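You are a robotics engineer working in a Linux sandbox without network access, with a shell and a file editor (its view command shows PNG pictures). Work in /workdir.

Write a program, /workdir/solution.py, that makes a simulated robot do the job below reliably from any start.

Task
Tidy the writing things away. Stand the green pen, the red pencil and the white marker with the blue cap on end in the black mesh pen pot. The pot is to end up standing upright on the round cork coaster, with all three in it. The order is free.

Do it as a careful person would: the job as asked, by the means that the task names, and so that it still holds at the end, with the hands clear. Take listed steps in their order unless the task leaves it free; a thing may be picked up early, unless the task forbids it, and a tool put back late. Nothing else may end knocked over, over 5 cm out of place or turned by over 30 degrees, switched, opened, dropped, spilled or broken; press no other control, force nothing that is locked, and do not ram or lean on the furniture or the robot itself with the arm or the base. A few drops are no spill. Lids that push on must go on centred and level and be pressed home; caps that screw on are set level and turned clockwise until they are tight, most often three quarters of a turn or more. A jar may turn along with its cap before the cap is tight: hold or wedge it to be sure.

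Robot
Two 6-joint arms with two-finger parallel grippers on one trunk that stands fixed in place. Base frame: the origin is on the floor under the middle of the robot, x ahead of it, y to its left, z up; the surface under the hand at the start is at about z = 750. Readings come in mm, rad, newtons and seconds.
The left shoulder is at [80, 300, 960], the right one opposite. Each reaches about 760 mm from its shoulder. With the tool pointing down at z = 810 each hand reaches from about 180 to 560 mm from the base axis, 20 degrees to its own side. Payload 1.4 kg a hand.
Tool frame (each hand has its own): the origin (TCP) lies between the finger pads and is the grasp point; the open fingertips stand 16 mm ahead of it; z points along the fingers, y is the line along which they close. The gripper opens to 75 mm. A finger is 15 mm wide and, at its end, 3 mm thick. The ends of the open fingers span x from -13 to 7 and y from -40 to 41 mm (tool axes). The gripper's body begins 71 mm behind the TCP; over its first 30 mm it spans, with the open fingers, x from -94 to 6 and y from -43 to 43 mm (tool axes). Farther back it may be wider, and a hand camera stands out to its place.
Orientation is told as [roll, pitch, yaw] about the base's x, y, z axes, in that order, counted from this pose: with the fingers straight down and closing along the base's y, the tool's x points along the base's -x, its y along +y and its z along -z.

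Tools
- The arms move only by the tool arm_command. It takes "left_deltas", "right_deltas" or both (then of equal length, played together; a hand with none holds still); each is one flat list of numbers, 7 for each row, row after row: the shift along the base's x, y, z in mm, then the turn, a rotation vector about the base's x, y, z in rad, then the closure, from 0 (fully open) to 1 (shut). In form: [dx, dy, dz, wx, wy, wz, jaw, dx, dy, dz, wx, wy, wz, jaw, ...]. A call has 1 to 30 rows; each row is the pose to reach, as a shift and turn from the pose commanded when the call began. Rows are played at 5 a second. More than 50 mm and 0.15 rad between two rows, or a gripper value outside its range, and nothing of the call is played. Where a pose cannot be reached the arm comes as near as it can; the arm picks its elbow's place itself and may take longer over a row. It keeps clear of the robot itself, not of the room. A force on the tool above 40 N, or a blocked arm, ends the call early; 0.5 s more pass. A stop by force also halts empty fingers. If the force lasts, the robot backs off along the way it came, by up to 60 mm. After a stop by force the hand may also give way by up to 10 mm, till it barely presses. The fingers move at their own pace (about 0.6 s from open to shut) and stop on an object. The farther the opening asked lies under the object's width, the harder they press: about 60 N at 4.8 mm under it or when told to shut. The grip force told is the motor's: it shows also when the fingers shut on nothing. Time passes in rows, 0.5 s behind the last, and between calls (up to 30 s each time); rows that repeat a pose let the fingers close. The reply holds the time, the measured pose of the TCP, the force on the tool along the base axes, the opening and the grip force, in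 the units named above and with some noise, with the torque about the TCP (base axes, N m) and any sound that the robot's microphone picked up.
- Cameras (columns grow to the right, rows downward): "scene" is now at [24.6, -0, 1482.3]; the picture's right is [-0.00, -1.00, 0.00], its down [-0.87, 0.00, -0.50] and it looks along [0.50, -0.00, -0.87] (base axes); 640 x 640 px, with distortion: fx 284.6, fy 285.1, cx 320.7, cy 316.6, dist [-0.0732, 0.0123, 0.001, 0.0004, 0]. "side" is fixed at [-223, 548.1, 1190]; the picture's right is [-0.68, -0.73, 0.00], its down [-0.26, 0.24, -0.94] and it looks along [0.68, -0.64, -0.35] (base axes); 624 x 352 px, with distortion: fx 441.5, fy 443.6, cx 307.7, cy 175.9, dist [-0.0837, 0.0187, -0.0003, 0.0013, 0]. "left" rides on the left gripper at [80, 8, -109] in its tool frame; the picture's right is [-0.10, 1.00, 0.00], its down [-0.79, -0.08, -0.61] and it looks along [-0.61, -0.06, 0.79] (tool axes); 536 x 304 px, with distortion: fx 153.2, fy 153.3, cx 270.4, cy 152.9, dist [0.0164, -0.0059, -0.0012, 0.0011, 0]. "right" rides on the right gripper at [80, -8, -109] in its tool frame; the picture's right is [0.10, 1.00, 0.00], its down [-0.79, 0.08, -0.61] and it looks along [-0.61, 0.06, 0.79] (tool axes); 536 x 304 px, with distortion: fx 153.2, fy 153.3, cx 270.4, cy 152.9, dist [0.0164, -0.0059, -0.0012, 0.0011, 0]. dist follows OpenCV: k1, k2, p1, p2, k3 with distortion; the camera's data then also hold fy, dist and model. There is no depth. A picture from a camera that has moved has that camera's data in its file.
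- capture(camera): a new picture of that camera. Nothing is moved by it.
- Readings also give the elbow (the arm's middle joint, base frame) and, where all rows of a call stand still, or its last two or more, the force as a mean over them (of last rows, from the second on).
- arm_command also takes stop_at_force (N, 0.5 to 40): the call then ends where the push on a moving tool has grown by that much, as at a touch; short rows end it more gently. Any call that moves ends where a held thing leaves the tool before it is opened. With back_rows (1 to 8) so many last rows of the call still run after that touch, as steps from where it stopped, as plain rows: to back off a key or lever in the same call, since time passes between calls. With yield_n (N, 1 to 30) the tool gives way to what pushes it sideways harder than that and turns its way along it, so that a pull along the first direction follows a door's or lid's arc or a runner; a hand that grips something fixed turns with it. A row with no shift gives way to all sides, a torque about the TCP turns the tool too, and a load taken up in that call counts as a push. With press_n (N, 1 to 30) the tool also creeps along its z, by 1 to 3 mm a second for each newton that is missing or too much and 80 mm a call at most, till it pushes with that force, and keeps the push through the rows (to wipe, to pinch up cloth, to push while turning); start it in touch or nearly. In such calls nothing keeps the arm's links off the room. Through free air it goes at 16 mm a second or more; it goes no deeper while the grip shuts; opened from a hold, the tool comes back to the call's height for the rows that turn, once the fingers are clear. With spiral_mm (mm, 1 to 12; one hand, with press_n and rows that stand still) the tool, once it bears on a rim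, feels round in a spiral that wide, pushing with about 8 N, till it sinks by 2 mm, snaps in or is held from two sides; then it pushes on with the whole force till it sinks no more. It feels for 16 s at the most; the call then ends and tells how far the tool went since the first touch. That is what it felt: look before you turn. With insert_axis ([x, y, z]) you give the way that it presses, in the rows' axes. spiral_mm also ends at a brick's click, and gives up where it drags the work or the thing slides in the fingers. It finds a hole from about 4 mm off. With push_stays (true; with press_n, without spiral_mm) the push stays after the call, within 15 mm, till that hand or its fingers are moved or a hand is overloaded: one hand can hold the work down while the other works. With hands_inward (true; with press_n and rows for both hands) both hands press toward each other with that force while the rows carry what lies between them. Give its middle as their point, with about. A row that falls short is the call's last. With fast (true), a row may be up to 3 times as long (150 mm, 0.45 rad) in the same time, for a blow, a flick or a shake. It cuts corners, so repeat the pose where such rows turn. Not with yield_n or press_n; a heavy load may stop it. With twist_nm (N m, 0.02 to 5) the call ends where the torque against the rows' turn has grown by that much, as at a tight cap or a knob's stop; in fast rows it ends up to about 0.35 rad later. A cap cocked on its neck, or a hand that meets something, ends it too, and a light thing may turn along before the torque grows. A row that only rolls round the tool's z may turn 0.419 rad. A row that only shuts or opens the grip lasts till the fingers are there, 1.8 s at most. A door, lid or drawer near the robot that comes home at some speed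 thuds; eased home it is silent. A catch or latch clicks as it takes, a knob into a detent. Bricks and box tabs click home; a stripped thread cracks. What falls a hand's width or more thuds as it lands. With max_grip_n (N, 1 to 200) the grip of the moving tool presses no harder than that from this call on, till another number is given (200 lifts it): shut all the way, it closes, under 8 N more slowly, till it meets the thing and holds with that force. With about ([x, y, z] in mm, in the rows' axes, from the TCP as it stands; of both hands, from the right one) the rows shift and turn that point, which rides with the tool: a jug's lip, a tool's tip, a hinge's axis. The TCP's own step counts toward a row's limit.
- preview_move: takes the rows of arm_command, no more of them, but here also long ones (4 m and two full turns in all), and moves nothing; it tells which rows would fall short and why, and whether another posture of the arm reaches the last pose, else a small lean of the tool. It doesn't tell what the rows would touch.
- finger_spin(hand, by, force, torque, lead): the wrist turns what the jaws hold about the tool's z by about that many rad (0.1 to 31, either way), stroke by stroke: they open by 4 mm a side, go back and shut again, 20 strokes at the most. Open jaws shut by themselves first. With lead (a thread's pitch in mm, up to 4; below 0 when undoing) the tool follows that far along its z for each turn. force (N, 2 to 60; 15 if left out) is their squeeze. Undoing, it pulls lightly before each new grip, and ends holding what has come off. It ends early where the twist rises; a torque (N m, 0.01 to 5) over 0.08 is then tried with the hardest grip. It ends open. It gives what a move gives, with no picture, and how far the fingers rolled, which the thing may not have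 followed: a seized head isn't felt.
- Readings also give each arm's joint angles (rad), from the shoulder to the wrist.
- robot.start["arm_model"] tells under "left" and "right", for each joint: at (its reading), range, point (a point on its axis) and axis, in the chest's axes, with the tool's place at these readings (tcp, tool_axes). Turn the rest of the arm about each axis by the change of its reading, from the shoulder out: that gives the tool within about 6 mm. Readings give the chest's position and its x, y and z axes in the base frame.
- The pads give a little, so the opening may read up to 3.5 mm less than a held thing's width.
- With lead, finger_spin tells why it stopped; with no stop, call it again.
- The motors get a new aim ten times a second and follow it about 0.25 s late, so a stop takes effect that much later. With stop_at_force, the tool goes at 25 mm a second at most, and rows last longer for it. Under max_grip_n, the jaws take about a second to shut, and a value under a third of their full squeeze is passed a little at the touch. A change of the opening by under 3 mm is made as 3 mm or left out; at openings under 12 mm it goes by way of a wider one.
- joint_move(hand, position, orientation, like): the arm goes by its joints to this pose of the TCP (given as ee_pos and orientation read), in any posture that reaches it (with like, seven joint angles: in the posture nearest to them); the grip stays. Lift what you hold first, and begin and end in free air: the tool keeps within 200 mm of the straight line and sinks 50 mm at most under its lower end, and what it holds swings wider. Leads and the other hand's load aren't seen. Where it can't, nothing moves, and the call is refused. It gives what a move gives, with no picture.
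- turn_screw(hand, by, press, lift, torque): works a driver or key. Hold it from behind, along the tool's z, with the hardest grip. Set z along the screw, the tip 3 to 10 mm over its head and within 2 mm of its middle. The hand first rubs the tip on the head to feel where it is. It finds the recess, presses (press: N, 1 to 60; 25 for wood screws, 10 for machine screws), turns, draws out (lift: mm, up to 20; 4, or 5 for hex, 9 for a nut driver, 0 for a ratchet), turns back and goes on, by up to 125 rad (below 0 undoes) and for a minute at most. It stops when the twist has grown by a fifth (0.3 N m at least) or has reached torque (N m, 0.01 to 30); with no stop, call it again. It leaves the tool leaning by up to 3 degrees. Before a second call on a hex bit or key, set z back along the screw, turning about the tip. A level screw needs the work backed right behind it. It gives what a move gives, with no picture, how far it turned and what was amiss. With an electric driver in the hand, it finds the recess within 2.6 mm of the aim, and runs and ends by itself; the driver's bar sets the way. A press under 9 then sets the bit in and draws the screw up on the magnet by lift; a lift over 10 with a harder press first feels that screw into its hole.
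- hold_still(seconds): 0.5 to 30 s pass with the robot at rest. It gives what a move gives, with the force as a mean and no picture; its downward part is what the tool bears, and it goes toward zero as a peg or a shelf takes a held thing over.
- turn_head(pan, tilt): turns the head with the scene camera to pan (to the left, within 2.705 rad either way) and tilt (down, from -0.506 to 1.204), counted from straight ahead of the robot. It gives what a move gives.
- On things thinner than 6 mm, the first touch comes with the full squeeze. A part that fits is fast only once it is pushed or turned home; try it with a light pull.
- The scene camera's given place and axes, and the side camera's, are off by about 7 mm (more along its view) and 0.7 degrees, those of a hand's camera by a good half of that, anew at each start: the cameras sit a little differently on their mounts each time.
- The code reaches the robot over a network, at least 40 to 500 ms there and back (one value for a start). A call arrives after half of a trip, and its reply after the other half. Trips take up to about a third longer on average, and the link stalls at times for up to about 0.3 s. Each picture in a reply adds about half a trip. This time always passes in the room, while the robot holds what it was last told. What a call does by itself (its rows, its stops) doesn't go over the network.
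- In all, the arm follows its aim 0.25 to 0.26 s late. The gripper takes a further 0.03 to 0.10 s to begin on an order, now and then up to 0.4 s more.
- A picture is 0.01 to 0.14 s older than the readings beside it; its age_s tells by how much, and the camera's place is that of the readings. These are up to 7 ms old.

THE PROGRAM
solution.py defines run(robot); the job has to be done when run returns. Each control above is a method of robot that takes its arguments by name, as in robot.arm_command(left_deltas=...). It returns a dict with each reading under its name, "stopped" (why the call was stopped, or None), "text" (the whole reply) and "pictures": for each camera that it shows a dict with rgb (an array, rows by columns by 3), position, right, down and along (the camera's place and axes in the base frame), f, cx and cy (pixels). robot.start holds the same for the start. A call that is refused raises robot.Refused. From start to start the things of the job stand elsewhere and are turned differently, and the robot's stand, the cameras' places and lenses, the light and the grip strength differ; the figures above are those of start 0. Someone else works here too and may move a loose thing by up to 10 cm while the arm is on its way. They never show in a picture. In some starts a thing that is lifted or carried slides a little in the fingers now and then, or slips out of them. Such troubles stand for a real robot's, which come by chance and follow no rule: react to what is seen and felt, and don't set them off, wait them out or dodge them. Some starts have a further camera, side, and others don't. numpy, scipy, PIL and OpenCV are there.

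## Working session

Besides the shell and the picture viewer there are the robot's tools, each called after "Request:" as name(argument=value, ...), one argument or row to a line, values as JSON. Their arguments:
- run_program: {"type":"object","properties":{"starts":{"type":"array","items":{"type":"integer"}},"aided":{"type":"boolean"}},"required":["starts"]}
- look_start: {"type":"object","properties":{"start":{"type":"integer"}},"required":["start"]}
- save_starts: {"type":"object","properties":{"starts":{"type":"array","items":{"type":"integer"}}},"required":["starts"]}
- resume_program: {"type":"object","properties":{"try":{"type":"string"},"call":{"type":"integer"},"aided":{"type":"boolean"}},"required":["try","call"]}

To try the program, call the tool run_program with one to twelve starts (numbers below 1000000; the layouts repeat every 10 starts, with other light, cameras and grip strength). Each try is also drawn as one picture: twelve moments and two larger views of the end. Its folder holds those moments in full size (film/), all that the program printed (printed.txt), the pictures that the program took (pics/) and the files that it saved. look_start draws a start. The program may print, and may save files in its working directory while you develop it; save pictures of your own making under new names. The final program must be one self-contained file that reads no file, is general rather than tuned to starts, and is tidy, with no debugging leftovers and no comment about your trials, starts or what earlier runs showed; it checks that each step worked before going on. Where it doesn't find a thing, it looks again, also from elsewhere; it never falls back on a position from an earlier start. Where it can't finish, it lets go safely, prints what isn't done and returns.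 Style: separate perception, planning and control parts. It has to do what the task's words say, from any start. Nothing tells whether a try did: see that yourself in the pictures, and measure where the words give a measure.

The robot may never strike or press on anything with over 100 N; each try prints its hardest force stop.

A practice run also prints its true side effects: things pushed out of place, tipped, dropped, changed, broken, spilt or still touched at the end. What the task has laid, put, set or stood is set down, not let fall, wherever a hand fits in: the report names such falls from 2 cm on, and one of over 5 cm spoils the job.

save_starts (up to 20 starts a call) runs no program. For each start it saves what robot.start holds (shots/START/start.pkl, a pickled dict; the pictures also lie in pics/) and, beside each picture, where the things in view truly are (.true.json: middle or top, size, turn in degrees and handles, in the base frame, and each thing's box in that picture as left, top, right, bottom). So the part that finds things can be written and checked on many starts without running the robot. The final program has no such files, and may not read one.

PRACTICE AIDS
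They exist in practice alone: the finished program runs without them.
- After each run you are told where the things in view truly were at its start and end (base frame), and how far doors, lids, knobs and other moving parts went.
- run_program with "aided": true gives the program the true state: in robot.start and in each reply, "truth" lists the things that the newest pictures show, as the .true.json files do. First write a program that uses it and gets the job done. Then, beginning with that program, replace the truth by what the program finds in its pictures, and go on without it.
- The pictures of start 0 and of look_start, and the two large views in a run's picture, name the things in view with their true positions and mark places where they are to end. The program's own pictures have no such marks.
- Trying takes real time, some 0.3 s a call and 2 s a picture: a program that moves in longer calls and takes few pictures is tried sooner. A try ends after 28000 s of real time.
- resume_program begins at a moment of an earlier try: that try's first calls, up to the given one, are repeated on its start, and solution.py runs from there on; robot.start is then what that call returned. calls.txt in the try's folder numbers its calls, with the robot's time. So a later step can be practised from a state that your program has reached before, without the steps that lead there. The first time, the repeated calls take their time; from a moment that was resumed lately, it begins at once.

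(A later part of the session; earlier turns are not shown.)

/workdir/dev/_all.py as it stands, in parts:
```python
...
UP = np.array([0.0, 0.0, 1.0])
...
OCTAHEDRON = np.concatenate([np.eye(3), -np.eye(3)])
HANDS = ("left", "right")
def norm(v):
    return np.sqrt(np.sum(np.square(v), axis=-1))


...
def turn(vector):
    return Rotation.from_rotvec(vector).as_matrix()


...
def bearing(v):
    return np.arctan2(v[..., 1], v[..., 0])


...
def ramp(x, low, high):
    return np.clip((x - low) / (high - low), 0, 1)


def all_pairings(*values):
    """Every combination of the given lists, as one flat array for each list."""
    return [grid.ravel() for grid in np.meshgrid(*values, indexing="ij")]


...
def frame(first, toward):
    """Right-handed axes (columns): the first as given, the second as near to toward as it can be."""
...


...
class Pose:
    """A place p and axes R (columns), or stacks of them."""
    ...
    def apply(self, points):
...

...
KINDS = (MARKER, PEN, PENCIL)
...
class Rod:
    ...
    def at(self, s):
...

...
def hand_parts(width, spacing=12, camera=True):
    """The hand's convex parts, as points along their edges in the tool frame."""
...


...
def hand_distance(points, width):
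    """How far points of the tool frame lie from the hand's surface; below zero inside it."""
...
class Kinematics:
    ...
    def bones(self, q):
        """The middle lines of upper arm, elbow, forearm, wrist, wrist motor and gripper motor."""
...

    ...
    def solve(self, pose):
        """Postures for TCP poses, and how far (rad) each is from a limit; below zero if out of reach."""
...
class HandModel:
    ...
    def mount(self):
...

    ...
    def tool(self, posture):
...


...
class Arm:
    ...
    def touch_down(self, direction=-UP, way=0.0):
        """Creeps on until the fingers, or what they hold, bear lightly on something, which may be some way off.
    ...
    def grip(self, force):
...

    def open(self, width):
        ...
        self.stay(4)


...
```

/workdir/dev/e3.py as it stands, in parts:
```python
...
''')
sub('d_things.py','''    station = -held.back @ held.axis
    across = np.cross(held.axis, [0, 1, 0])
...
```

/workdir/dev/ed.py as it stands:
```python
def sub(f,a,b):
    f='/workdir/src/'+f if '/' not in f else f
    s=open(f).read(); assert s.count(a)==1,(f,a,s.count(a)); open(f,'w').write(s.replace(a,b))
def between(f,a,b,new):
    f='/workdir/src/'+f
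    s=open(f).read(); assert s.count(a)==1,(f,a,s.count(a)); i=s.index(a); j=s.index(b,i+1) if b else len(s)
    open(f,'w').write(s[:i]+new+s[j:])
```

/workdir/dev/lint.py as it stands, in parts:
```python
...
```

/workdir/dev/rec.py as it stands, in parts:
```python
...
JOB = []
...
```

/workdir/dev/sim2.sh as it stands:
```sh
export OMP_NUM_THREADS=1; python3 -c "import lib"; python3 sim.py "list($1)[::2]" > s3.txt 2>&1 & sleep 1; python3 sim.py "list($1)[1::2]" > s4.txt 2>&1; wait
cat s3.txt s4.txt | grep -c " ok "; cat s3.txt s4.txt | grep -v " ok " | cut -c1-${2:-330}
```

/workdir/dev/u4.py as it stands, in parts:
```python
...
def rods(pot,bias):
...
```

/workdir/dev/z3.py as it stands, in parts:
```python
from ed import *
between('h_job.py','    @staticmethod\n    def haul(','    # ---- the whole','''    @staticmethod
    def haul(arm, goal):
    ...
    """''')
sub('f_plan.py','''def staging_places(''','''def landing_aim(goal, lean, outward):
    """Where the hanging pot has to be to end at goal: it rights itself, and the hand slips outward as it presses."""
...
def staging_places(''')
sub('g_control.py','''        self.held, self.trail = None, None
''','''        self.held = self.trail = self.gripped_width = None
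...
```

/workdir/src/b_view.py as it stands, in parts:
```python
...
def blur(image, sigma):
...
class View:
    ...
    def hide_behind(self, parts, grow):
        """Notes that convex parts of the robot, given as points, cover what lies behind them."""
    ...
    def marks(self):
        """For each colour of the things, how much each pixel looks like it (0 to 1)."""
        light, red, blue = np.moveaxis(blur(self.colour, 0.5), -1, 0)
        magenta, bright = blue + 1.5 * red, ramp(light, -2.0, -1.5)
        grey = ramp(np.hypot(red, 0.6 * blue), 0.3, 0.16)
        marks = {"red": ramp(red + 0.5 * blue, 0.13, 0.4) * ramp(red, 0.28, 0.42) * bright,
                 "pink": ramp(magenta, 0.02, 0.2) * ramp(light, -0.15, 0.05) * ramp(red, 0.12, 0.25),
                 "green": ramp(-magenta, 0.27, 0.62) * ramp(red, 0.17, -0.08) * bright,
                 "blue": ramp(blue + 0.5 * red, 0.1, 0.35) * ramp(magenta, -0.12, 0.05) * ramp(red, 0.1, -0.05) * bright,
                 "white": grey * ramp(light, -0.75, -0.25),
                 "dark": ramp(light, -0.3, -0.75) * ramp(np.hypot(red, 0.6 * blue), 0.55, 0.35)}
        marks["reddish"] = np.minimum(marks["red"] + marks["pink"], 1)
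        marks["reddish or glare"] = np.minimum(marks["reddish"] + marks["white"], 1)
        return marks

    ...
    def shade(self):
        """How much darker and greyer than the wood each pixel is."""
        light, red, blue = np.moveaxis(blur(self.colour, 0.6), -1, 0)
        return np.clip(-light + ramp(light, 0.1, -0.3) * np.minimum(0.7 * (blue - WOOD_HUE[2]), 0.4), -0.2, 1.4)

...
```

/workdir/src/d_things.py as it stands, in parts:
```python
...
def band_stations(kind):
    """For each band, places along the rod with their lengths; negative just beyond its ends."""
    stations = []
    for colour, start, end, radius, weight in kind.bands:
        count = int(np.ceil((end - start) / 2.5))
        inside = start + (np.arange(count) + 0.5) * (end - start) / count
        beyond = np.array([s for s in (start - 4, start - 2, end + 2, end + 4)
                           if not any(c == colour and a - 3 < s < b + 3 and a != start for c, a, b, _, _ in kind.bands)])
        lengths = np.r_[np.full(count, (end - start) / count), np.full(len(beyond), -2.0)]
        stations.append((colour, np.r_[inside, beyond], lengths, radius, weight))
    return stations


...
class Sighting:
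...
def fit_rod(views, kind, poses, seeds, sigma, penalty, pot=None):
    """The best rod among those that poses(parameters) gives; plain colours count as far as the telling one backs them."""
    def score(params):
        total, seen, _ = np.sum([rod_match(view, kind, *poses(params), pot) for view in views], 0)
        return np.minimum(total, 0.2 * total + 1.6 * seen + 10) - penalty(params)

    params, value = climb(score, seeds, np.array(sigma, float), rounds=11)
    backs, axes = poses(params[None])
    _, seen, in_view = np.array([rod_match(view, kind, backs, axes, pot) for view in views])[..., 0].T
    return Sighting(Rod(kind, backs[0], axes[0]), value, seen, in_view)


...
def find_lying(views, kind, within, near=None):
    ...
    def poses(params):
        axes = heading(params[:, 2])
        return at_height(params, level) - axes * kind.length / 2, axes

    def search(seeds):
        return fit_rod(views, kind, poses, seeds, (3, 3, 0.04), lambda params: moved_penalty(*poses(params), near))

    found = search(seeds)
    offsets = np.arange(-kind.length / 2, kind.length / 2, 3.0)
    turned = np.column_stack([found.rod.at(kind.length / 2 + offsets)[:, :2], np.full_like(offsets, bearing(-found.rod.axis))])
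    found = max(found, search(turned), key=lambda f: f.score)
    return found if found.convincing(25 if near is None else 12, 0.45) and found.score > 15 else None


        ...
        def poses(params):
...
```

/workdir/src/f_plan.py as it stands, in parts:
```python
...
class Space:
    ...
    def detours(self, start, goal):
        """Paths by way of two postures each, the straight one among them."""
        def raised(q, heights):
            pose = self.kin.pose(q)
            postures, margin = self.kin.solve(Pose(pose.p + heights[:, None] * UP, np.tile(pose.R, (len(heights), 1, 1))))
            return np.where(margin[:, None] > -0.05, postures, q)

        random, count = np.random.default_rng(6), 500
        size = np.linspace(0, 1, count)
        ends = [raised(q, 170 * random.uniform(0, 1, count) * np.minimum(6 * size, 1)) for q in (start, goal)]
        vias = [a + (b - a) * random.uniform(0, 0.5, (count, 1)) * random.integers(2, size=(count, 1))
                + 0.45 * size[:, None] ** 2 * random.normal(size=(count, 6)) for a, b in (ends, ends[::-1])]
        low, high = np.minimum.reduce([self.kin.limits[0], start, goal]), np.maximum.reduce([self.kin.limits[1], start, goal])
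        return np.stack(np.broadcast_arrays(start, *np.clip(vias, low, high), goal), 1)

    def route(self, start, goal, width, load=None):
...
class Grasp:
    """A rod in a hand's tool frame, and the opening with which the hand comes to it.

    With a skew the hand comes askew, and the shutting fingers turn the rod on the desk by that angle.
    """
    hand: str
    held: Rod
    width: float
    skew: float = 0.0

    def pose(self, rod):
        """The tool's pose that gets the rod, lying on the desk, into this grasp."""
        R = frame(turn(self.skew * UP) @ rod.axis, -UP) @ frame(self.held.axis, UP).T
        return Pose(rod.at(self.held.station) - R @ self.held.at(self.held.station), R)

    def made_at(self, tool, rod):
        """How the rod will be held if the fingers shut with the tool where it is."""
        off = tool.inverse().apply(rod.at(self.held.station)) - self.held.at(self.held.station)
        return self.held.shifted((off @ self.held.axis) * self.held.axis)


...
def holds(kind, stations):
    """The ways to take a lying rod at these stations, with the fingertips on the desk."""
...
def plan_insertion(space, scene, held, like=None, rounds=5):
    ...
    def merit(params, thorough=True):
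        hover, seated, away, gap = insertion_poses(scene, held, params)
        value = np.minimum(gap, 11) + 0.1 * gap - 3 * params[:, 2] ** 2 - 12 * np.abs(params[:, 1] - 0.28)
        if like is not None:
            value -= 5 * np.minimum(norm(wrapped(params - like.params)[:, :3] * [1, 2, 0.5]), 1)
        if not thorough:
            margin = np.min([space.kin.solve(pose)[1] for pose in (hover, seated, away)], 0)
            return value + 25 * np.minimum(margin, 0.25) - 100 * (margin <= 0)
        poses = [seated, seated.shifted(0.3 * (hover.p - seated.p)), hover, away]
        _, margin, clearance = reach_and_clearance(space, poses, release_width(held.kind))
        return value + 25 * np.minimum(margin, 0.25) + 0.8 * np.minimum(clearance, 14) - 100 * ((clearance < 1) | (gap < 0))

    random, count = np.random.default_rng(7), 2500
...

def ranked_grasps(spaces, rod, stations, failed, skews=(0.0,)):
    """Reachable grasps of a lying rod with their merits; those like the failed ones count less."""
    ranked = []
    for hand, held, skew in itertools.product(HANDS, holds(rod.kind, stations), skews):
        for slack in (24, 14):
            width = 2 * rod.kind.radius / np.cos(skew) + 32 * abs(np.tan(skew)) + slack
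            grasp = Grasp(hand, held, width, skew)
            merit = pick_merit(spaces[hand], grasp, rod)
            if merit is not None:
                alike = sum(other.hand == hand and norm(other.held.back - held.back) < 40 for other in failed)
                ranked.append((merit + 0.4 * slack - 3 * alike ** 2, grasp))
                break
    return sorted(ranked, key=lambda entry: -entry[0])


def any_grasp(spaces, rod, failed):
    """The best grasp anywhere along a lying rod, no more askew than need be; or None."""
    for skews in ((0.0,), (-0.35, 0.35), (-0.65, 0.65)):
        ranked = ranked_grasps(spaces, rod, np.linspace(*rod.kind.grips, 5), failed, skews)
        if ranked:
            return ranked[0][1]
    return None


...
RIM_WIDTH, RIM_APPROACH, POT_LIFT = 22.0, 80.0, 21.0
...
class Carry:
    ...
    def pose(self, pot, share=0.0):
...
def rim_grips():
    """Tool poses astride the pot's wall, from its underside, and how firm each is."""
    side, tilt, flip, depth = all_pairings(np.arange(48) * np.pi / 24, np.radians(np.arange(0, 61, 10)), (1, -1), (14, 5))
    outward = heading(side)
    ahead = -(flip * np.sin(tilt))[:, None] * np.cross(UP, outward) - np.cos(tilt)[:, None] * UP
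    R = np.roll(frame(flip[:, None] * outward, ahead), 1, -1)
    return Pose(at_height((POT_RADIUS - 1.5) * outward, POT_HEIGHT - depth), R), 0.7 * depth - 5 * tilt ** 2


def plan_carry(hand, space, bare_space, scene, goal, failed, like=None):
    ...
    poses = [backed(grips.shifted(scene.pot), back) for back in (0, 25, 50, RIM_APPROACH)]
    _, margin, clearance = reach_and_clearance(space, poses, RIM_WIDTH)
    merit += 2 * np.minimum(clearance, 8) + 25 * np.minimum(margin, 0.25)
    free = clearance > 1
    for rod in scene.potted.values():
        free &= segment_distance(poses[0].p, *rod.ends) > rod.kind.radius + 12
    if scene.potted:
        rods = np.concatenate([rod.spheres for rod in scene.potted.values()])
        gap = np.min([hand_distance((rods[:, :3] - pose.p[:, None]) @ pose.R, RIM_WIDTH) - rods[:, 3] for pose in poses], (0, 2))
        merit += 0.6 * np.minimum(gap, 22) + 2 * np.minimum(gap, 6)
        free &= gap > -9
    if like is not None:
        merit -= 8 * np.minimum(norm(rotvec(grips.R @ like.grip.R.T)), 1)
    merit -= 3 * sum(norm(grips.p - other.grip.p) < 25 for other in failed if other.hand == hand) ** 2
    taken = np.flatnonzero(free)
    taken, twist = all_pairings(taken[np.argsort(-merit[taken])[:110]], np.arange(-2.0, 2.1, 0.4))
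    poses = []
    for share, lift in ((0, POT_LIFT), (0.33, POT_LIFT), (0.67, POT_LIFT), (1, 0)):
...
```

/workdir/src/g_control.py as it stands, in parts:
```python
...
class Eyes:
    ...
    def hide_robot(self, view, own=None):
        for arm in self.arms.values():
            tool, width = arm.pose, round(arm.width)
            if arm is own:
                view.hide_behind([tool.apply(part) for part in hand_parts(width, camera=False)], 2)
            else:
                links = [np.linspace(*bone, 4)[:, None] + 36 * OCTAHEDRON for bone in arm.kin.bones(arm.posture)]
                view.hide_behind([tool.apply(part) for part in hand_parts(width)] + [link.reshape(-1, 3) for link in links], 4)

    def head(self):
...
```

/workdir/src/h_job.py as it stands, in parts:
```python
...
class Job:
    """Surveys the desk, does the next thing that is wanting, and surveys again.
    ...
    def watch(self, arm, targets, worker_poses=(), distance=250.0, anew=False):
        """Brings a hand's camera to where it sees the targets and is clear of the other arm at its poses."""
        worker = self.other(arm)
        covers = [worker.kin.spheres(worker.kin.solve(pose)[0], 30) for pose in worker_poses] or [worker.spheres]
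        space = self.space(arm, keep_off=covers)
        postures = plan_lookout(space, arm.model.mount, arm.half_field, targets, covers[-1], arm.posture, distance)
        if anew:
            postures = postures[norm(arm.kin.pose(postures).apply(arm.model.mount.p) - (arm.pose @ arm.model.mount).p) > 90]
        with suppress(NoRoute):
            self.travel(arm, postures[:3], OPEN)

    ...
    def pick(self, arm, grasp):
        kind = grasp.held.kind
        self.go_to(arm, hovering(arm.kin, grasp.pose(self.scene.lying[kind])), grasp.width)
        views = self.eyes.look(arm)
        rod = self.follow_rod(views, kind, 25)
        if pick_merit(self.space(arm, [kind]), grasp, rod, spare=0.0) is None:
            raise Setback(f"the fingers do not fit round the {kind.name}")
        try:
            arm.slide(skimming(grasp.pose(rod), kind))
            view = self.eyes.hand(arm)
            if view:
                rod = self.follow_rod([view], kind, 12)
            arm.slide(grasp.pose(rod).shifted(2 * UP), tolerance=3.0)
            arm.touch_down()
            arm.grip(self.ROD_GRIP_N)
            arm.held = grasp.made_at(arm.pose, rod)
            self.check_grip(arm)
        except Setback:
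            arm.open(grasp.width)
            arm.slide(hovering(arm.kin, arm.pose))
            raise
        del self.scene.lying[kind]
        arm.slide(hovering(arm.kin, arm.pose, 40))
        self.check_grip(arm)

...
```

```bash
cd /workdir/dev; python3 - <<'E'
from ed import *
sub('b_view.py','''        grey = ramp(np.hypot(red, 0.6 * blue), 0.3, 0.16)
''','''        tint = np.hypot(red, 0.6 * blue)
''')
sub('b_view.py','''                 "blue": ramp(blue + 0.5 * red, 0.1, 0.35) * ramp(magenta, -0.12, 0.05) * ramp(red, 0.1, -0.05) * bright,
                 "white": grey * ramp(light, -0.75, -0.25),
                 "dark": ramp(light, -0.3, -0.75) * ramp(np.hypot(red, 0.6 * blue), 0.55, 0.35)}
''','''                 "blue": (ramp(blue + 0.5 * red, 0.1, 0.35) * ramp(magenta, -0.12, 0.05)
                          * ramp(red, 0.1, -0.05) * bright),
                 "white": ramp(tint, 0.3, 0.16) * ramp(light, -0.75, -0.25),
                 "dark": ramp(tint, 0.55, 0.35) * ramp(light, -0.3, -0.75)}
''')
sub('b_view.py','''        light, red, blue = np.moveaxis(blur(self.colour, 0.6), -1, 0)
        return np.clip(-light''','''        light, _, blue = np.moveaxis(blur(self.colour, 0.6), -1, 0)
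        return np.clip(-light''')
sub('d_things.py','''        beyond = np.array([s for s in (start - 4, start - 2, end + 2, end + 4)
                           if not any(c == colour and a - 3 < s < b + 3 and a != start for c, a, b, _, _ in kind.bands)])
''','''        alike = [(a, b) for c, a, b, _, _ in kind.bands if c == colour and a != start]
        beyond = [s for s in (start - 4, start - 2, end + 2, end + 4) if not any(a - 3 < s < b + 3 for a, b in alike)]
''')
sub('d_things.py','"""The best rod among those that poses(parameters) gives; plain colours count as far as the telling one backs them."""','"""The best rod that poses(parameters) gives; plain colours count as far as the telling one backs them."""')
sub('d_things.py','''    offsets = np.arange(-kind.length / 2, kind.length / 2, 3.0)
    turned = np.column_stack([found.rod.at(kind.length / 2 + offsets)[:, :2], np.full_like(offsets, bearing(-found.rod.axis))])
''','''    middles = found.rod.at(np.arange(0, kind.length, 3.0))
    turned = np.column_stack([middles[:, :2], np.full(len(middles), bearing(-found.rod.axis))])
''')
sub('f_plan.py','''            postures, margin = self.kin.solve(Pose(pose.p + heights[:, None] * UP, np.tile(pose.R, (len(heights), 1, 1))))
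''','''            lifted = Pose(pose.p + heights[:, None] * UP, np.tile(pose.R, (len(heights), 1, 1)))
            postures, margin = self.kin.solve(lifted)
''')
sub('f_plan.py','''        low, high = np.minimum.reduce([self.kin.limits[0], start, goal]), np.maximum.reduce([self.kin.limits[1], start, goal])
        return np.stack(np.broadcast_arrays(start, *np.clip(vias, low, high), goal), 1)
''','''        allowed = np.vstack([self.kin.limits, start, goal])
        return np.stack(np.broadcast_arrays(start, *np.clip(vias, allowed.min(0), allowed.max(0)), goal), 1)
''')
sub('f_plan.py','''        return value + 25 * np.minimum(margin, 0.25) + 0.8 * np.minimum(clearance, 14) - 100 * ((clearance < 1) | (gap < 0))
''','''        barred = (clearance < 1) | (gap < 0)
        return value + 25 * np.minimum(margin, 0.25) + 0.8 * np.minimum(clearance, 14) - 100 * barred
''')
sub('f_plan.py','''    side, tilt, flip, depth = all_pairings(np.arange(48) * np.pi / 24, np.radians(np.arange(0, 61, 10)), (1, -1), (14, 5))
''','''    sides, tilts = np.arange(48) * np.pi / 24, np.radians(np.arange(0, 61, 10))
    side, tilt, flip, depth = all_pairings(sides, tilts, (1, -1), (14, 5))
''')
sub('f_plan.py','''        gap = np.min([hand_distance((rods[:, :3] - pose.p[:, None]) @ pose.R, RIM_WIDTH) - rods[:, 3] for pose in poses], (0, 2))
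''','''        local = np.array([(rods[:, :3] - pose.p[:, None]) @ pose.R for pose in poses])
        gap = np.min(hand_distance(local, RIM_WIDTH) - rods[:, 3], (0, 2))
''')
sub('g_control.py','''                links = [np.linspace(*bone, 4)[:, None] + 36 * OCTAHEDRON for bone in arm.kin.bones(arm.posture)]
                view.hide_behind([tool.apply(part) for part in hand_parts(width)] + [link.reshape(-1, 3) for link in links], 4)
''','''                links = [np.concatenate(np.linspace(*bone, 4)[:, None] + 36 * OCTAHEDRON)
                         for bone in arm.kin.bones(arm.posture)]
                view.hide_behind([tool.apply(part) for part in hand_parts(width)] + links, 4)
''')
sub('h_job.py','''            postures = postures[norm(arm.kin.pose(postures).apply(arm.model.mount.p) - (arm.pose @ arm.model.mount).p) > 90]
''','''            eye = arm.model.mount.p
            postures = postures[norm(arm.kin.pose(postures).apply(eye) - arm.pose.apply(eye)) > 90]
''')
sub('h_job.py','''        """Brings a hand's camera to where it sees the targets and is clear of the other arm at its poses."""''','''        """Brings a hand's camera to where it sees the targets and is clear of the other arm at its poses.

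        With anew, that has to be some way from where the camera is.
        """''')
E
cd ..; python3 dev/build.py; python3 dev/lint.py; cd dev; sh sim2.sh "range(3000,3016)"; cat rd.sh; echo 015_2{6,7,9} 015_3{0,1,2,3,4,5} 016_{28,36,37,38,39,40,41,42,43,44} >> runs.txt; sh rd.sh find_held
```

```text
unused ['_', '__getitem__', '__init__', '__matmul__', 'run']
2301 lines
13
3012 (-100, 100, 0) FAIL ['the marker is not in the pot', 'the pencil is not in the pot', ('pot', ([ 528., -136.]), [625, 477]), ('co', ([ 528., -136.]), [625, 477]), ('marker', ([654., 167.]), [590, 740], 'rad 0.12', 'depth 304', 'pot 261'), ('pencil', ([650., -58.]), [674, 619], 'rad 0.99', 'depth 300', 'pot 59')] pLr pLn pRl 
3003 (50, 400, -45) FAIL ['the pencil is not in the pot', 'the pot is not on the middle of the coaster', ('pot', ([492., -71.]), [555, 472]), ('co', ([509.,  40.]), [501, 547]), ('pencil', ([588., -29.]), [605, 576], 'rad 0.34', 'depth 196', 'pot 95')] pLr pLn sRl ['slip pencil']  {'furniture': -1} 7
3011 (0, -200, 45) FAIL ['the marker is not in the pot', ('pot', ([ 502., -196.]), [651, 435]), ('co', ([ 502., -196.]), [651, 435]), ('marker', ([633.,  30.]), [615, 644], 'rad 0.21', 'depth 176', 'pot 195')] pLn pRl cRc []   8
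# rd.sh detector [runs]: redo in two halves
export OMP_NUM_THREADS=1; python3 -c "import lib"; D=$1; shift; R="$@"; [ -z "$R" ] && R=$(cat runs.txt)
A=$(echo $R | tr ' ' '\n' | awk 'NR%2'); B=$(echo $R | tr ' ' '\n' | awk 'NR%2==0')
python3 redo.py $D $A > o1.txt 2>&1 & sleep 2; python3 redo.py $D $B > o2.txt 2>&1; wait
cat o1.txt o2.txt | sed 's/array//g' | cut -c1-140
009_19 69 marker rs should False None
009_23 29 marker rs should [1 -5 5] (19, ([14.13,  0.  ]), ([18.07,  0.  ]))
015_30 40 marker rs should False None
137 cases; missed 2 false 0 err med/90/max [2.21 4.28 7.23]
006_1 91 marker rs should [-1 4 -6] (29, ([7.38, 0.  ]), ([7.74, 0.  ]))
006_1 179 pen ls should [0 -1 -6] (76, ([43.17, 36.05]), ([50.52, 43.62]))
006_1 204 pencil ls should [4 -1 -5] (158, ([116.13,  59.28]), ([116.13,  59.89]))
009_20 24 marker rs should False None
015_29 39 marker rs should [-2 -1 6] (71, ([28.73, 23.63]), ([33.88, 34.03]))
015_33 83 pen rs should [-3 5 -3] (62, ([70.58,  0.  ]), ([70.95,  0.  ]))
016_40 23 marker rs should [-4 -4 5] (20, ([3.97, 0.  ]), ([7.84, 0.  ]))
016_40 26 marker rs should [-4 -5 6] (19, ([3.18, 0.  ]), ([7.86, 0.  ]))
016_40 29 marker rs should [-3 -4 4] (20, ([3.86, 0.  ]), ([7.78, 0.  ]))
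143 cases; missed 1 false 0 err med/90/max [2.37 4.63 8.5 ]
```

```bash
cd /workdir/dev; cat jumps.py; python3 jumps.py $(cat runs.txt) 015_28 014_24 014_25 2>&1 | cut -c1-120
```

```text
from ev import *
for n in sys.argv[1:]:
    r=Run(n);last={}
    for i,(nm,k,rep) in enumerate(r.log):
        if not isinstance(rep,dict): continue
        for t in rep.get('truth') or []:
            c=np.array(t['centre'])
            if t['name'] in last:
                d=norm(c-last[t['name']]);flat=abs(c[2]-last[t['name']][2])<2
                if d>8 and flat and (c[2]<762 or (t['name']=='pen pot' and c[2]<806)): print(n,i,nm,t['name'],last[t['name']],c)
            last[t['name']]=c
007_10 15 arm_command marker pen [426. 228. 759.] [396. 163. 759.]
007_4 32 arm_command pen pot [397. -30. 799.] [399. -20. 799.]
007_6 69 arm_command pen pot [421.  53. 799.] [413.  32. 799.]
007_9 103 arm_command pen pot [523.  45. 799.] [529.  53. 800.]
008_13 11 arm_command marker pen [444. 219. 759.] [363. 220. 760.]
008_13 92 arm_command pencil [302. 129. 754.] [294. 119. 754.]
008_15 129 arm_command pen pot [399.  83. 801.] [392.  74. 801.]
009_19 22 arm_command marker pen [564. 283. 759.] [543. 277. 760.]
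009_22 39 arm_command pen [479. 299. 755.] [535. 363. 755.]
009_22 40 capture pen [535. 363. 755.] [545. 374. 755.]
015_29 12 arm_command marker pen [564. 284. 759.] [539. 239. 759.]
015_30 11 arm_command marker pen [426. 228. 759.] [436. 154. 759.]
015_31 11 arm_command marker pen [463. 297. 759.] [476. 352. 760.]
015_33 57 arm_command pen [359. 126. 755.] [423. 159. 754.]
015_33 77 arm_command pen pot [430. -10. 799.] [421. -39. 799.]
015_35 40 arm_command pen [304. 140. 755.] [330.  68. 755.]
015_35 41 capture pen [330.  68. 755.] [334.  54. 755.]
016_28 39 arm_command pen [269. 218. 755.] [353. 221. 754.]
016_38 42 arm_command pen [269. 218. 755.] [319. 240. 756.]
016_41 11 arm_command marker pen [463. 297. 759.] [484. 348. 759.]
016_42 48 arm_command pen [476. 300. 755.] [466. 293. 756.]
015_28 115 arm_command coaster [474.  48. 753.] [500.  43. 753.]
014_24 17 arm_command marker pen [520.  56. 759.] [522.  47. 758.]
014_24 37 arm_command pen [525. 224. 755.] [519. 260. 756.]
014_24 77 arm_command marker pen [522.  57. 758.] [508.  38. 758.]
014_24 84 arm_command marker pen [525. 100. 758.] [516. 102. 759.]
014_24 99 arm_command pen [456. 220. 755.] [480. 209. 756.]
014_24 119 arm_command pencil [ 447. -221.  754.] [ 464. -214.  754.]
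014_25 31 arm_command pen [304. 140. 755.] [261. 153. 755.]
014_25 51 arm_command pencil [ 314. -138.  754.] [ 324. -121.  754.]
014_25 52 arm_command pencil [ 324. -121.  754.] [ 329. -107.  754.]
014_25 66 arm_command marker pen [494. 133. 759.] [514. 137. 760.]
014_25 115 arm_command pencil [425. -38. 754.] [419. -32. 754.]
```

```bash
cd /workdir/dev; python3 - <<'E'
from ed import *
sub('f_plan.py','''    With a skew the hand comes askew, and the shutting fingers turn the rod on the desk by that angle.
    """''','''    Two angles stretch the reach.  With a skew the hand comes askew, and the shutting fingers turn
    the rod on the desk by that much; with a roll the hand leans about the rod, on one fingertip.
    """''')
sub('f_plan.py','''    skew: float = 0.0

''','''    skew: float = 0.0
    roll: float = 0.0

''')
sub('f_plan.py','''        R = frame(turn(self.skew * UP) @ rod.axis, -UP) @ frame(self.held.axis, UP).T
        return Pose(rod.at(self.held.station) - R @ self.held.at(self.held.station), R)
''','''        axis, station = turn(self.skew * UP) @ rod.axis, self.held.station
        R = frame(axis, turn(self.roll * axis) @ -UP) @ frame(self.held.axis, UP).T
        return Pose(rod.at(station) - R @ self.held.at(station) + abs(self.roll) * self.width / 2 * UP, R)
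''')
sub('f_plan.py','''def ranked_grasps(spaces, rod, stations, failed, skews=(0.0,)):''','''def ranked_grasps(spaces, rod, stations, failed, skew=0.0, roll=0.0):''')
sub('f_plan.py','''    for hand, held, skew in itertools.product(HANDS, holds(rod.kind, stations), skews):
        for slack in (24, 14):
            width = 2 * rod.kind.radius / np.cos(skew) + 32 * abs(np.tan(skew)) + slack
            grasp = Grasp(hand, held, width, skew)
''','''    for hand, held, *angles in itertools.product(HANDS, holds(rod.kind, stations), {-skew, skew}, {-roll, roll}):
        for slack in (24, 14):
            grasp = Grasp(hand, held, 2 * rod.kind.radius / np.cos(skew) + 32 * np.tan(skew) + slack, *angles)
''')
sub('f_plan.py','''    """The best grasp anywhere along a lying rod, no more askew than need be; or None."""
    for skews in ((0.0,), (-0.35, 0.35), (-0.65, 0.65)):
        ranked = ranked_grasps(spaces, rod, np.linspace(*rod.kind.grips, 5), failed, skews)
''','''    """The best grasp anywhere along a lying rod, with no more skew and roll than need be; or None."""
    for angles in ((0, 0), (0.35, 0), (0, 0.26), (0.35, 0.26), (0.65, 0), (0.65, 0.26)):
        ranked = ranked_grasps(spaces, rod, np.linspace(*rod.kind.grips, 5), failed, *angles)
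''')
sub('h_job.py','''            arm.touch_down()
            arm.grip(self.ROD_GRIP_N)
''','''            arm.touch_down()
            if grasp.roll:
                arm.open(2 * kind.radius + 5 + 20 * abs(grasp.skew))
                arm.touch_down()
            arm.grip(self.ROD_GRIP_N)
''')
E
sh sim2.sh "range(3000,3016)"; cat build.py; cat > force_roll.py <<'E'
_pp = plan_potting
def plan_potting(spaces, scene, rod, failed):
    return _pp(spaces, scene, rod, failed) if JOB[0].shifts[rod.kind] >= 2 or len(failed) >= 3 else None
def any_grasp(spaces, rod, failed):
    skew = 0.35 * JOB[0].shifts[rod.kind]
    ranked = ranked_grasps(spaces, rod, np.linspace(*rod.kind.grips, 5), failed, skew, 0.26)
    print('  forced', rod.kind.name, skew, ranked and ranked[0][1].roll)
    return ranked[0][1] if ranked else None
_ns = Job.next_step
Job.next_step = lambda s: False if all(s.shifts[k] >= 2 or len(s.failed[k]) >= 3 for k in KINDS) else _ns(s)
Job.pot_rod = lambda *a: None
plan_potting = lambda *a: None
E
cat rec.py force_roll.py > x_roll.py; cd ..; python3 dev/build.py dev/x_roll.py
```

```text
16
import glob,sys
def source(extra=None,upto='z'):
    s=''.join(open(f).read() for f in sorted(glob.glob('/workdir/src/*.py')) if f.split('/')[-1][0]<=upto)
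    if extra: s+='\n\n'+open(extra).read()
    return s
if __name__=='__main__':
    open('/workdir/solution.py','w').write(source(sys.argv[1] if len(sys.argv)>1 else None))
```

Request:
run_program(
  starts=[45,46],
  aided=true,
)

```text
start 45: the program ran to its end; ended at 536 s after 197 calls; force stops 0; side effects: none; picture: runs/017_start45/film.png
truly, at the start (base frame, mm): pencil middle [314.0, -138.0, 754.0], turned -45.0 degrees; pen pot middle [401.0, 81.0, 799.0], turned -15.0 degrees; pen middle [304.0, 140.0, 755.0], turned -99.0 degrees; marker pen middle [494.0, 133.0, 759.0], turned -82.0 degrees; coaster middle [465.0, -193.0, 753.0], turned -156.0 degrees; microfibre cloth middle [383.0, -432.0, 751.0], its own corners [[285.0, -348.0, 751.0], [298.0, -525.0, 751.0], [475.0, -513.0, 751.0], [462.0, -337.0, 751.0]], 100% lying open; side monitor power button middle [583.0, -491.0, 817.0], slid to -0.0 (shut 0.0, open 2.0); foam windscreen middle [660.0, 325.0, 1011.0], turned -88.0 degrees; down arrow key middle [669.0, 298.0, 776.0], slid to -0.0 (shut 0.0, open 3.0); back arrow key middle [669.0, 317.0, 776.0], slid to -0.0 (shut 0.0, open 3.0); forward arrow key middle [669.0, 279.0, 776.0], slid to -0.0 (shut 0.0, open 3.0); fn key middle [669.0, 346.0, 776.0], slid to -0.0 (shut 0.0, open 3.0); microphone middle [687.0, 329.0, 953.0], turned to -0.0 degrees (shut 0.0, open -45.0); menu key middle [669.0, 370.0, 776.0], slid to -0.0 (shut 0.0, open 3.0); second alt key middle [669.0, 394.0, 776.0], slid to -0.0 (shut 0.0, open 3.0); up arrow key middle [688.0, 298.0, 778.0], slid to -0.0 (shut 0.0, open 3.0)
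truly, at the end (base frame, mm): pencil middle [342.0, -137.0, 754.0], turned 97.0 degrees; pen pot middle [401.0, 81.0, 799.0], turned -15.0 degrees; pen middle [504.0, -29.0, 757.0], turned 31.0 degrees; marker pen middle [444.0, 254.0, 758.0], turned -2.0 degrees; coaster middle [465.0, -193.0, 753.0], turned -156.0 degrees; microfibre cloth middle [383.0, -432.0, 751.0], its own corners [[285.0, -348.0, 751.0], [298.0, -525.0, 751.0], [475.0, -513.0, 751.0], [462.0, -337.0, 751.0]], 100% lying open; foam windscreen middle [660.0, 325.0, 1011.0], turned -88.0 degrees; side monitor power button middle [583.0, -491.0, 817.0], slid to -0.0 (shut 0.0, open 2.0); microphone middle [687.0, 329.0, 953.0], turned to -0.0 degrees (shut 0.0, open -45.0); back arrow key middle [669.0, 317.0, 776.0], slid to -0.0 (shut 0.0, open 3.0); down arrow key middle [669.0, 298.0, 776.0], slid to -0.0 (shut 0.0, open 3.0); forward arrow key middle [669.0, 279.0, 776.0], slid to -0.0 (shut 0.0, open 3.0); fn key middle [669.0, 346.0, 776.0], slid to -0.0 (shut 0.0, open 3.0); menu key middle [669.0, 370.0, 776.0], slid to -0.0 (shut 0.0, open 3.0); second alt key middle [669.0, 394.0, 776.0], slid to -0.0 (shut 0.0, open 3.0)
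truly, parts that move: side monitor power button slides from 0 (shut) to 2 (open) mm: -0 at the start, -0 to -0 on the way, -0 at the end; down arrow key slides from 0 (shut) to 3 (open) mm: -0 at the start, -0 to -0 on the way, -0 at the end; back arrow key slides from 0 (shut) to 3 (open) mm: -0 at the start, -0 to -0 on the way, -0 at the end; forward arrow key slides from 0 (shut) to 3 (open) mm: -0 at the start, -0 to -0 on the way, -0 at the end; fn key slides from 0 (shut) to 3 (open) mm: -0 at the start, -0 to -0 on the way, -0 at the end; microphone turns from 0 (shut) to -45 (open) degrees: -0 at the start, -0 to -0 on the way, -0 at the end; menu key slides from 0 (shut) to 3 (open) mm: -0 at the start, -0 to -0 on the way, -0 at the end; second alt key slides from 0 (shut) to 3 (open) mm: -0 at the start, -0 to -0 on the way, -0 at the end
  forced marker 0.0 0.26
[10 t=10] shift_rod left marker
Trying again: the marker is not where it was
  forced marker 0.0 0.26
[18 t=34] shift_rod left marker
[29 t=70] lay left marker
  forced marker 0.35 -0.26
[41 t=99] shift_rod left marker
[52 t=135] lay left marker
  forced pen 0.0 -0.26
[63 t=155] shift_rod left pen
[74 t=191] lay left pen
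  forced pen 0.35 -0.26
[88 t=230] shift_rod left pen
[100 t=272] lay left pen
  forced pencil 0.0 -0.26
[112 t=297] shift_rod right pencil
[124 t=338] lay right pencil
  forced pencil 0.35 -0.26
[137 t=369] shift_rod left pencil
Trying again: the left arm was stopped: stopped in row 5 (left hand): the held thing left the tool; the commanded pose is now the measured one
  forced pencil 0.35 -0.26
[156 t=421] shift_rod right pencil
Trying again: the pencil is not in the fingers
  forced pencil 0.35 -0.26
[173 t=467] shift_rod right pencil
[187 t=510] lay right pencil
Not done: the marker is not in the pot; the pen is not in the pot; the pencil is not in the pot; the pot is not on the middle of the coaster
calls 198 clock 532.4 cpu 127

start 46: the program ran to its end; ended at 459 s after 198 calls; force stops 0; side effects: none; picture: runs/017_start46/film.png
truly, at the start (base frame, mm): pencil middle [422.0, -128.0, 754.0], turned 54.0 degrees; pen pot middle [421.0, 54.0, 799.0], turned 165.0 degrees; pen middle [438.0, 150.0, 755.0], turned -10.0 degrees; marker pen middle [572.0, 325.0, 759.0], turned -20.0 degrees; coaster middle [575.0, -150.0, 753.0], turned 39.0 degrees; microfibre cloth middle [483.0, -432.0, 751.0], its own corners [[385.0, -348.0, 751.0], [398.0, -525.0, 751.0], [575.0, -513.0, 751.0], [562.0, -337.0, 751.0]], 100% lying open; foam windscreen middle [760.0, 325.0, 1011.0], turned -88.0 degrees; down arrow key middle [769.0, 298.0, 776.0], slid to -0.0 (shut 0.0, open 3.0); back arrow key middle [769.0, 317.0, 776.0], slid to -0.0 (shut 0.0, open 3.0); forward arrow key middle [769.0, 279.0, 776.0], slid to -0.0 (shut 0.0, open 3.0); fn key middle [769.0, 346.0, 776.0], slid to -0.0 (shut 0.0, open 3.0); menu key middle [769.0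, 370.0, 776.0], slid to -0.0 (shut 0.0, open 3.0); microphone middle [787.0, 329.0, 953.0], turned to -0.0 degrees (shut 0.0, open -45.0); second alt key middle [769.0, 394.0, 776.0], slid to -0.0 (shut 0.0, open 3.0); up arrow key middle [788.0, 298.0, 778.0], slid to -0.0 (shut 0.0, open 3.0); second shift key middle [788.0, 337.0, 778.0], slid to -0.0 (shut 0.0, open 3.0)
truly, at the end (base frame, mm): pencil middle [492.0, -189.0, 754.0], turned 83.0 degrees; pen pot middle [421.0, 54.0, 799.0], turned 165.0 degrees; pen middle [552.0, 163.0, 756.0], turned -16.0 degrees; marker pen middle [504.0, 275.0, 760.0], turned -21.0 degrees; coaster middle [575.0, -150.0, 753.0], turned 39.0 degrees; microfibre cloth middle [483.0, -432.0, 751.0], its own corners [[385.0, -348.0, 751.0], [398.0, -525.0, 751.0], [575.0, -513.0, 751.0], [562.0, -337.0, 751.0]], 100% lying open
truly, parts that move: down arrow key slides from 0 (shut) to 3 (open) mm: -0 at the start, -0 to -0 on the way, -0 at the end; back arrow key slides from 0 (shut) to 3 (open) mm: -0 at the start, -0 to -0 on the way, -0 at the end; forward arrow key slides from 0 (shut) to 3 (open) mm: -0 at the start, -0 to -0 on the way, -0 at the end; fn key slides from 0 (shut) to 3 (open) mm: -0 at the start, -0 to -0 on the way, -0 at the end; menu key slides from 0 (shut) to 3 (open) mm: -0 at the start, -0 to -0 on the way, -0 at the end; microphone turns from 0 (shut) to -45 (open) degrees: -0 at the start, -0 to -0 on the way, -0 at the end; second alt key slides from 0 (shut) to 3 (open) mm: -0 at the start, -0 to -0 on the way, -0 at the end; up arrow key slides from 0 (shut) to 3 (open) mm: -0 at the start, -0 to -0 on the way, -0 at the end
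  forced marker 0.0 0.26
[10 t=9] shift_rod left marker
Trying again: the left arm was stopped: stopped in row 6 (left hand): the held thing left the tool; the commanded pose is now the measured one
  forced marker 0.0 0.26
[29 t=51] shift_rod left marker
[42 t=85] lay left marker
  forced marker 0.35 0.26
[53 t=103] shift_rod left marker
[66 t=139] lay left marker
  forced pen 0.0 -0.26
[77 t=157] shift_rod left pen
[90 t=193] lay left pen
  forced pen 0.35 0.26
[101 t=213] shift_rod left pen
[114 t=249] lay left pen
  forced pencil 0.0 -0.26
[125 t=268] shift_rod right pencil
[136 t=303] lay right pencil
  forced pencil 0.35 -0.26
[147 t=324] shift_rod right pencil
Trying again: the right arm was stopped: stopped in row 5 (right hand): the held thing left the tool; the commanded pose is now the measured one
  forced pencil 0.35 -0.26
[164 t=367] shift_rod right pencil
Trying again: the right arm was stopped: stopped in row 5 (right hand): the held thing left the tool; the commanded pose is now the measured one
  forced pencil 0.35 -0.26
[182 t=412] shift_rod right pencil
Trying again: the pencil is not in the fingers
Not done: the marker is not in the pot; the pen is not in the pot; the pencil is not in the pot; the pot is not on the middle of the coaster
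calls 199 clock 456.4 cpu 117
```

```bash
cd /workdir; python3 dev/build.py dev/rec.py
```

```text
(no output)
```

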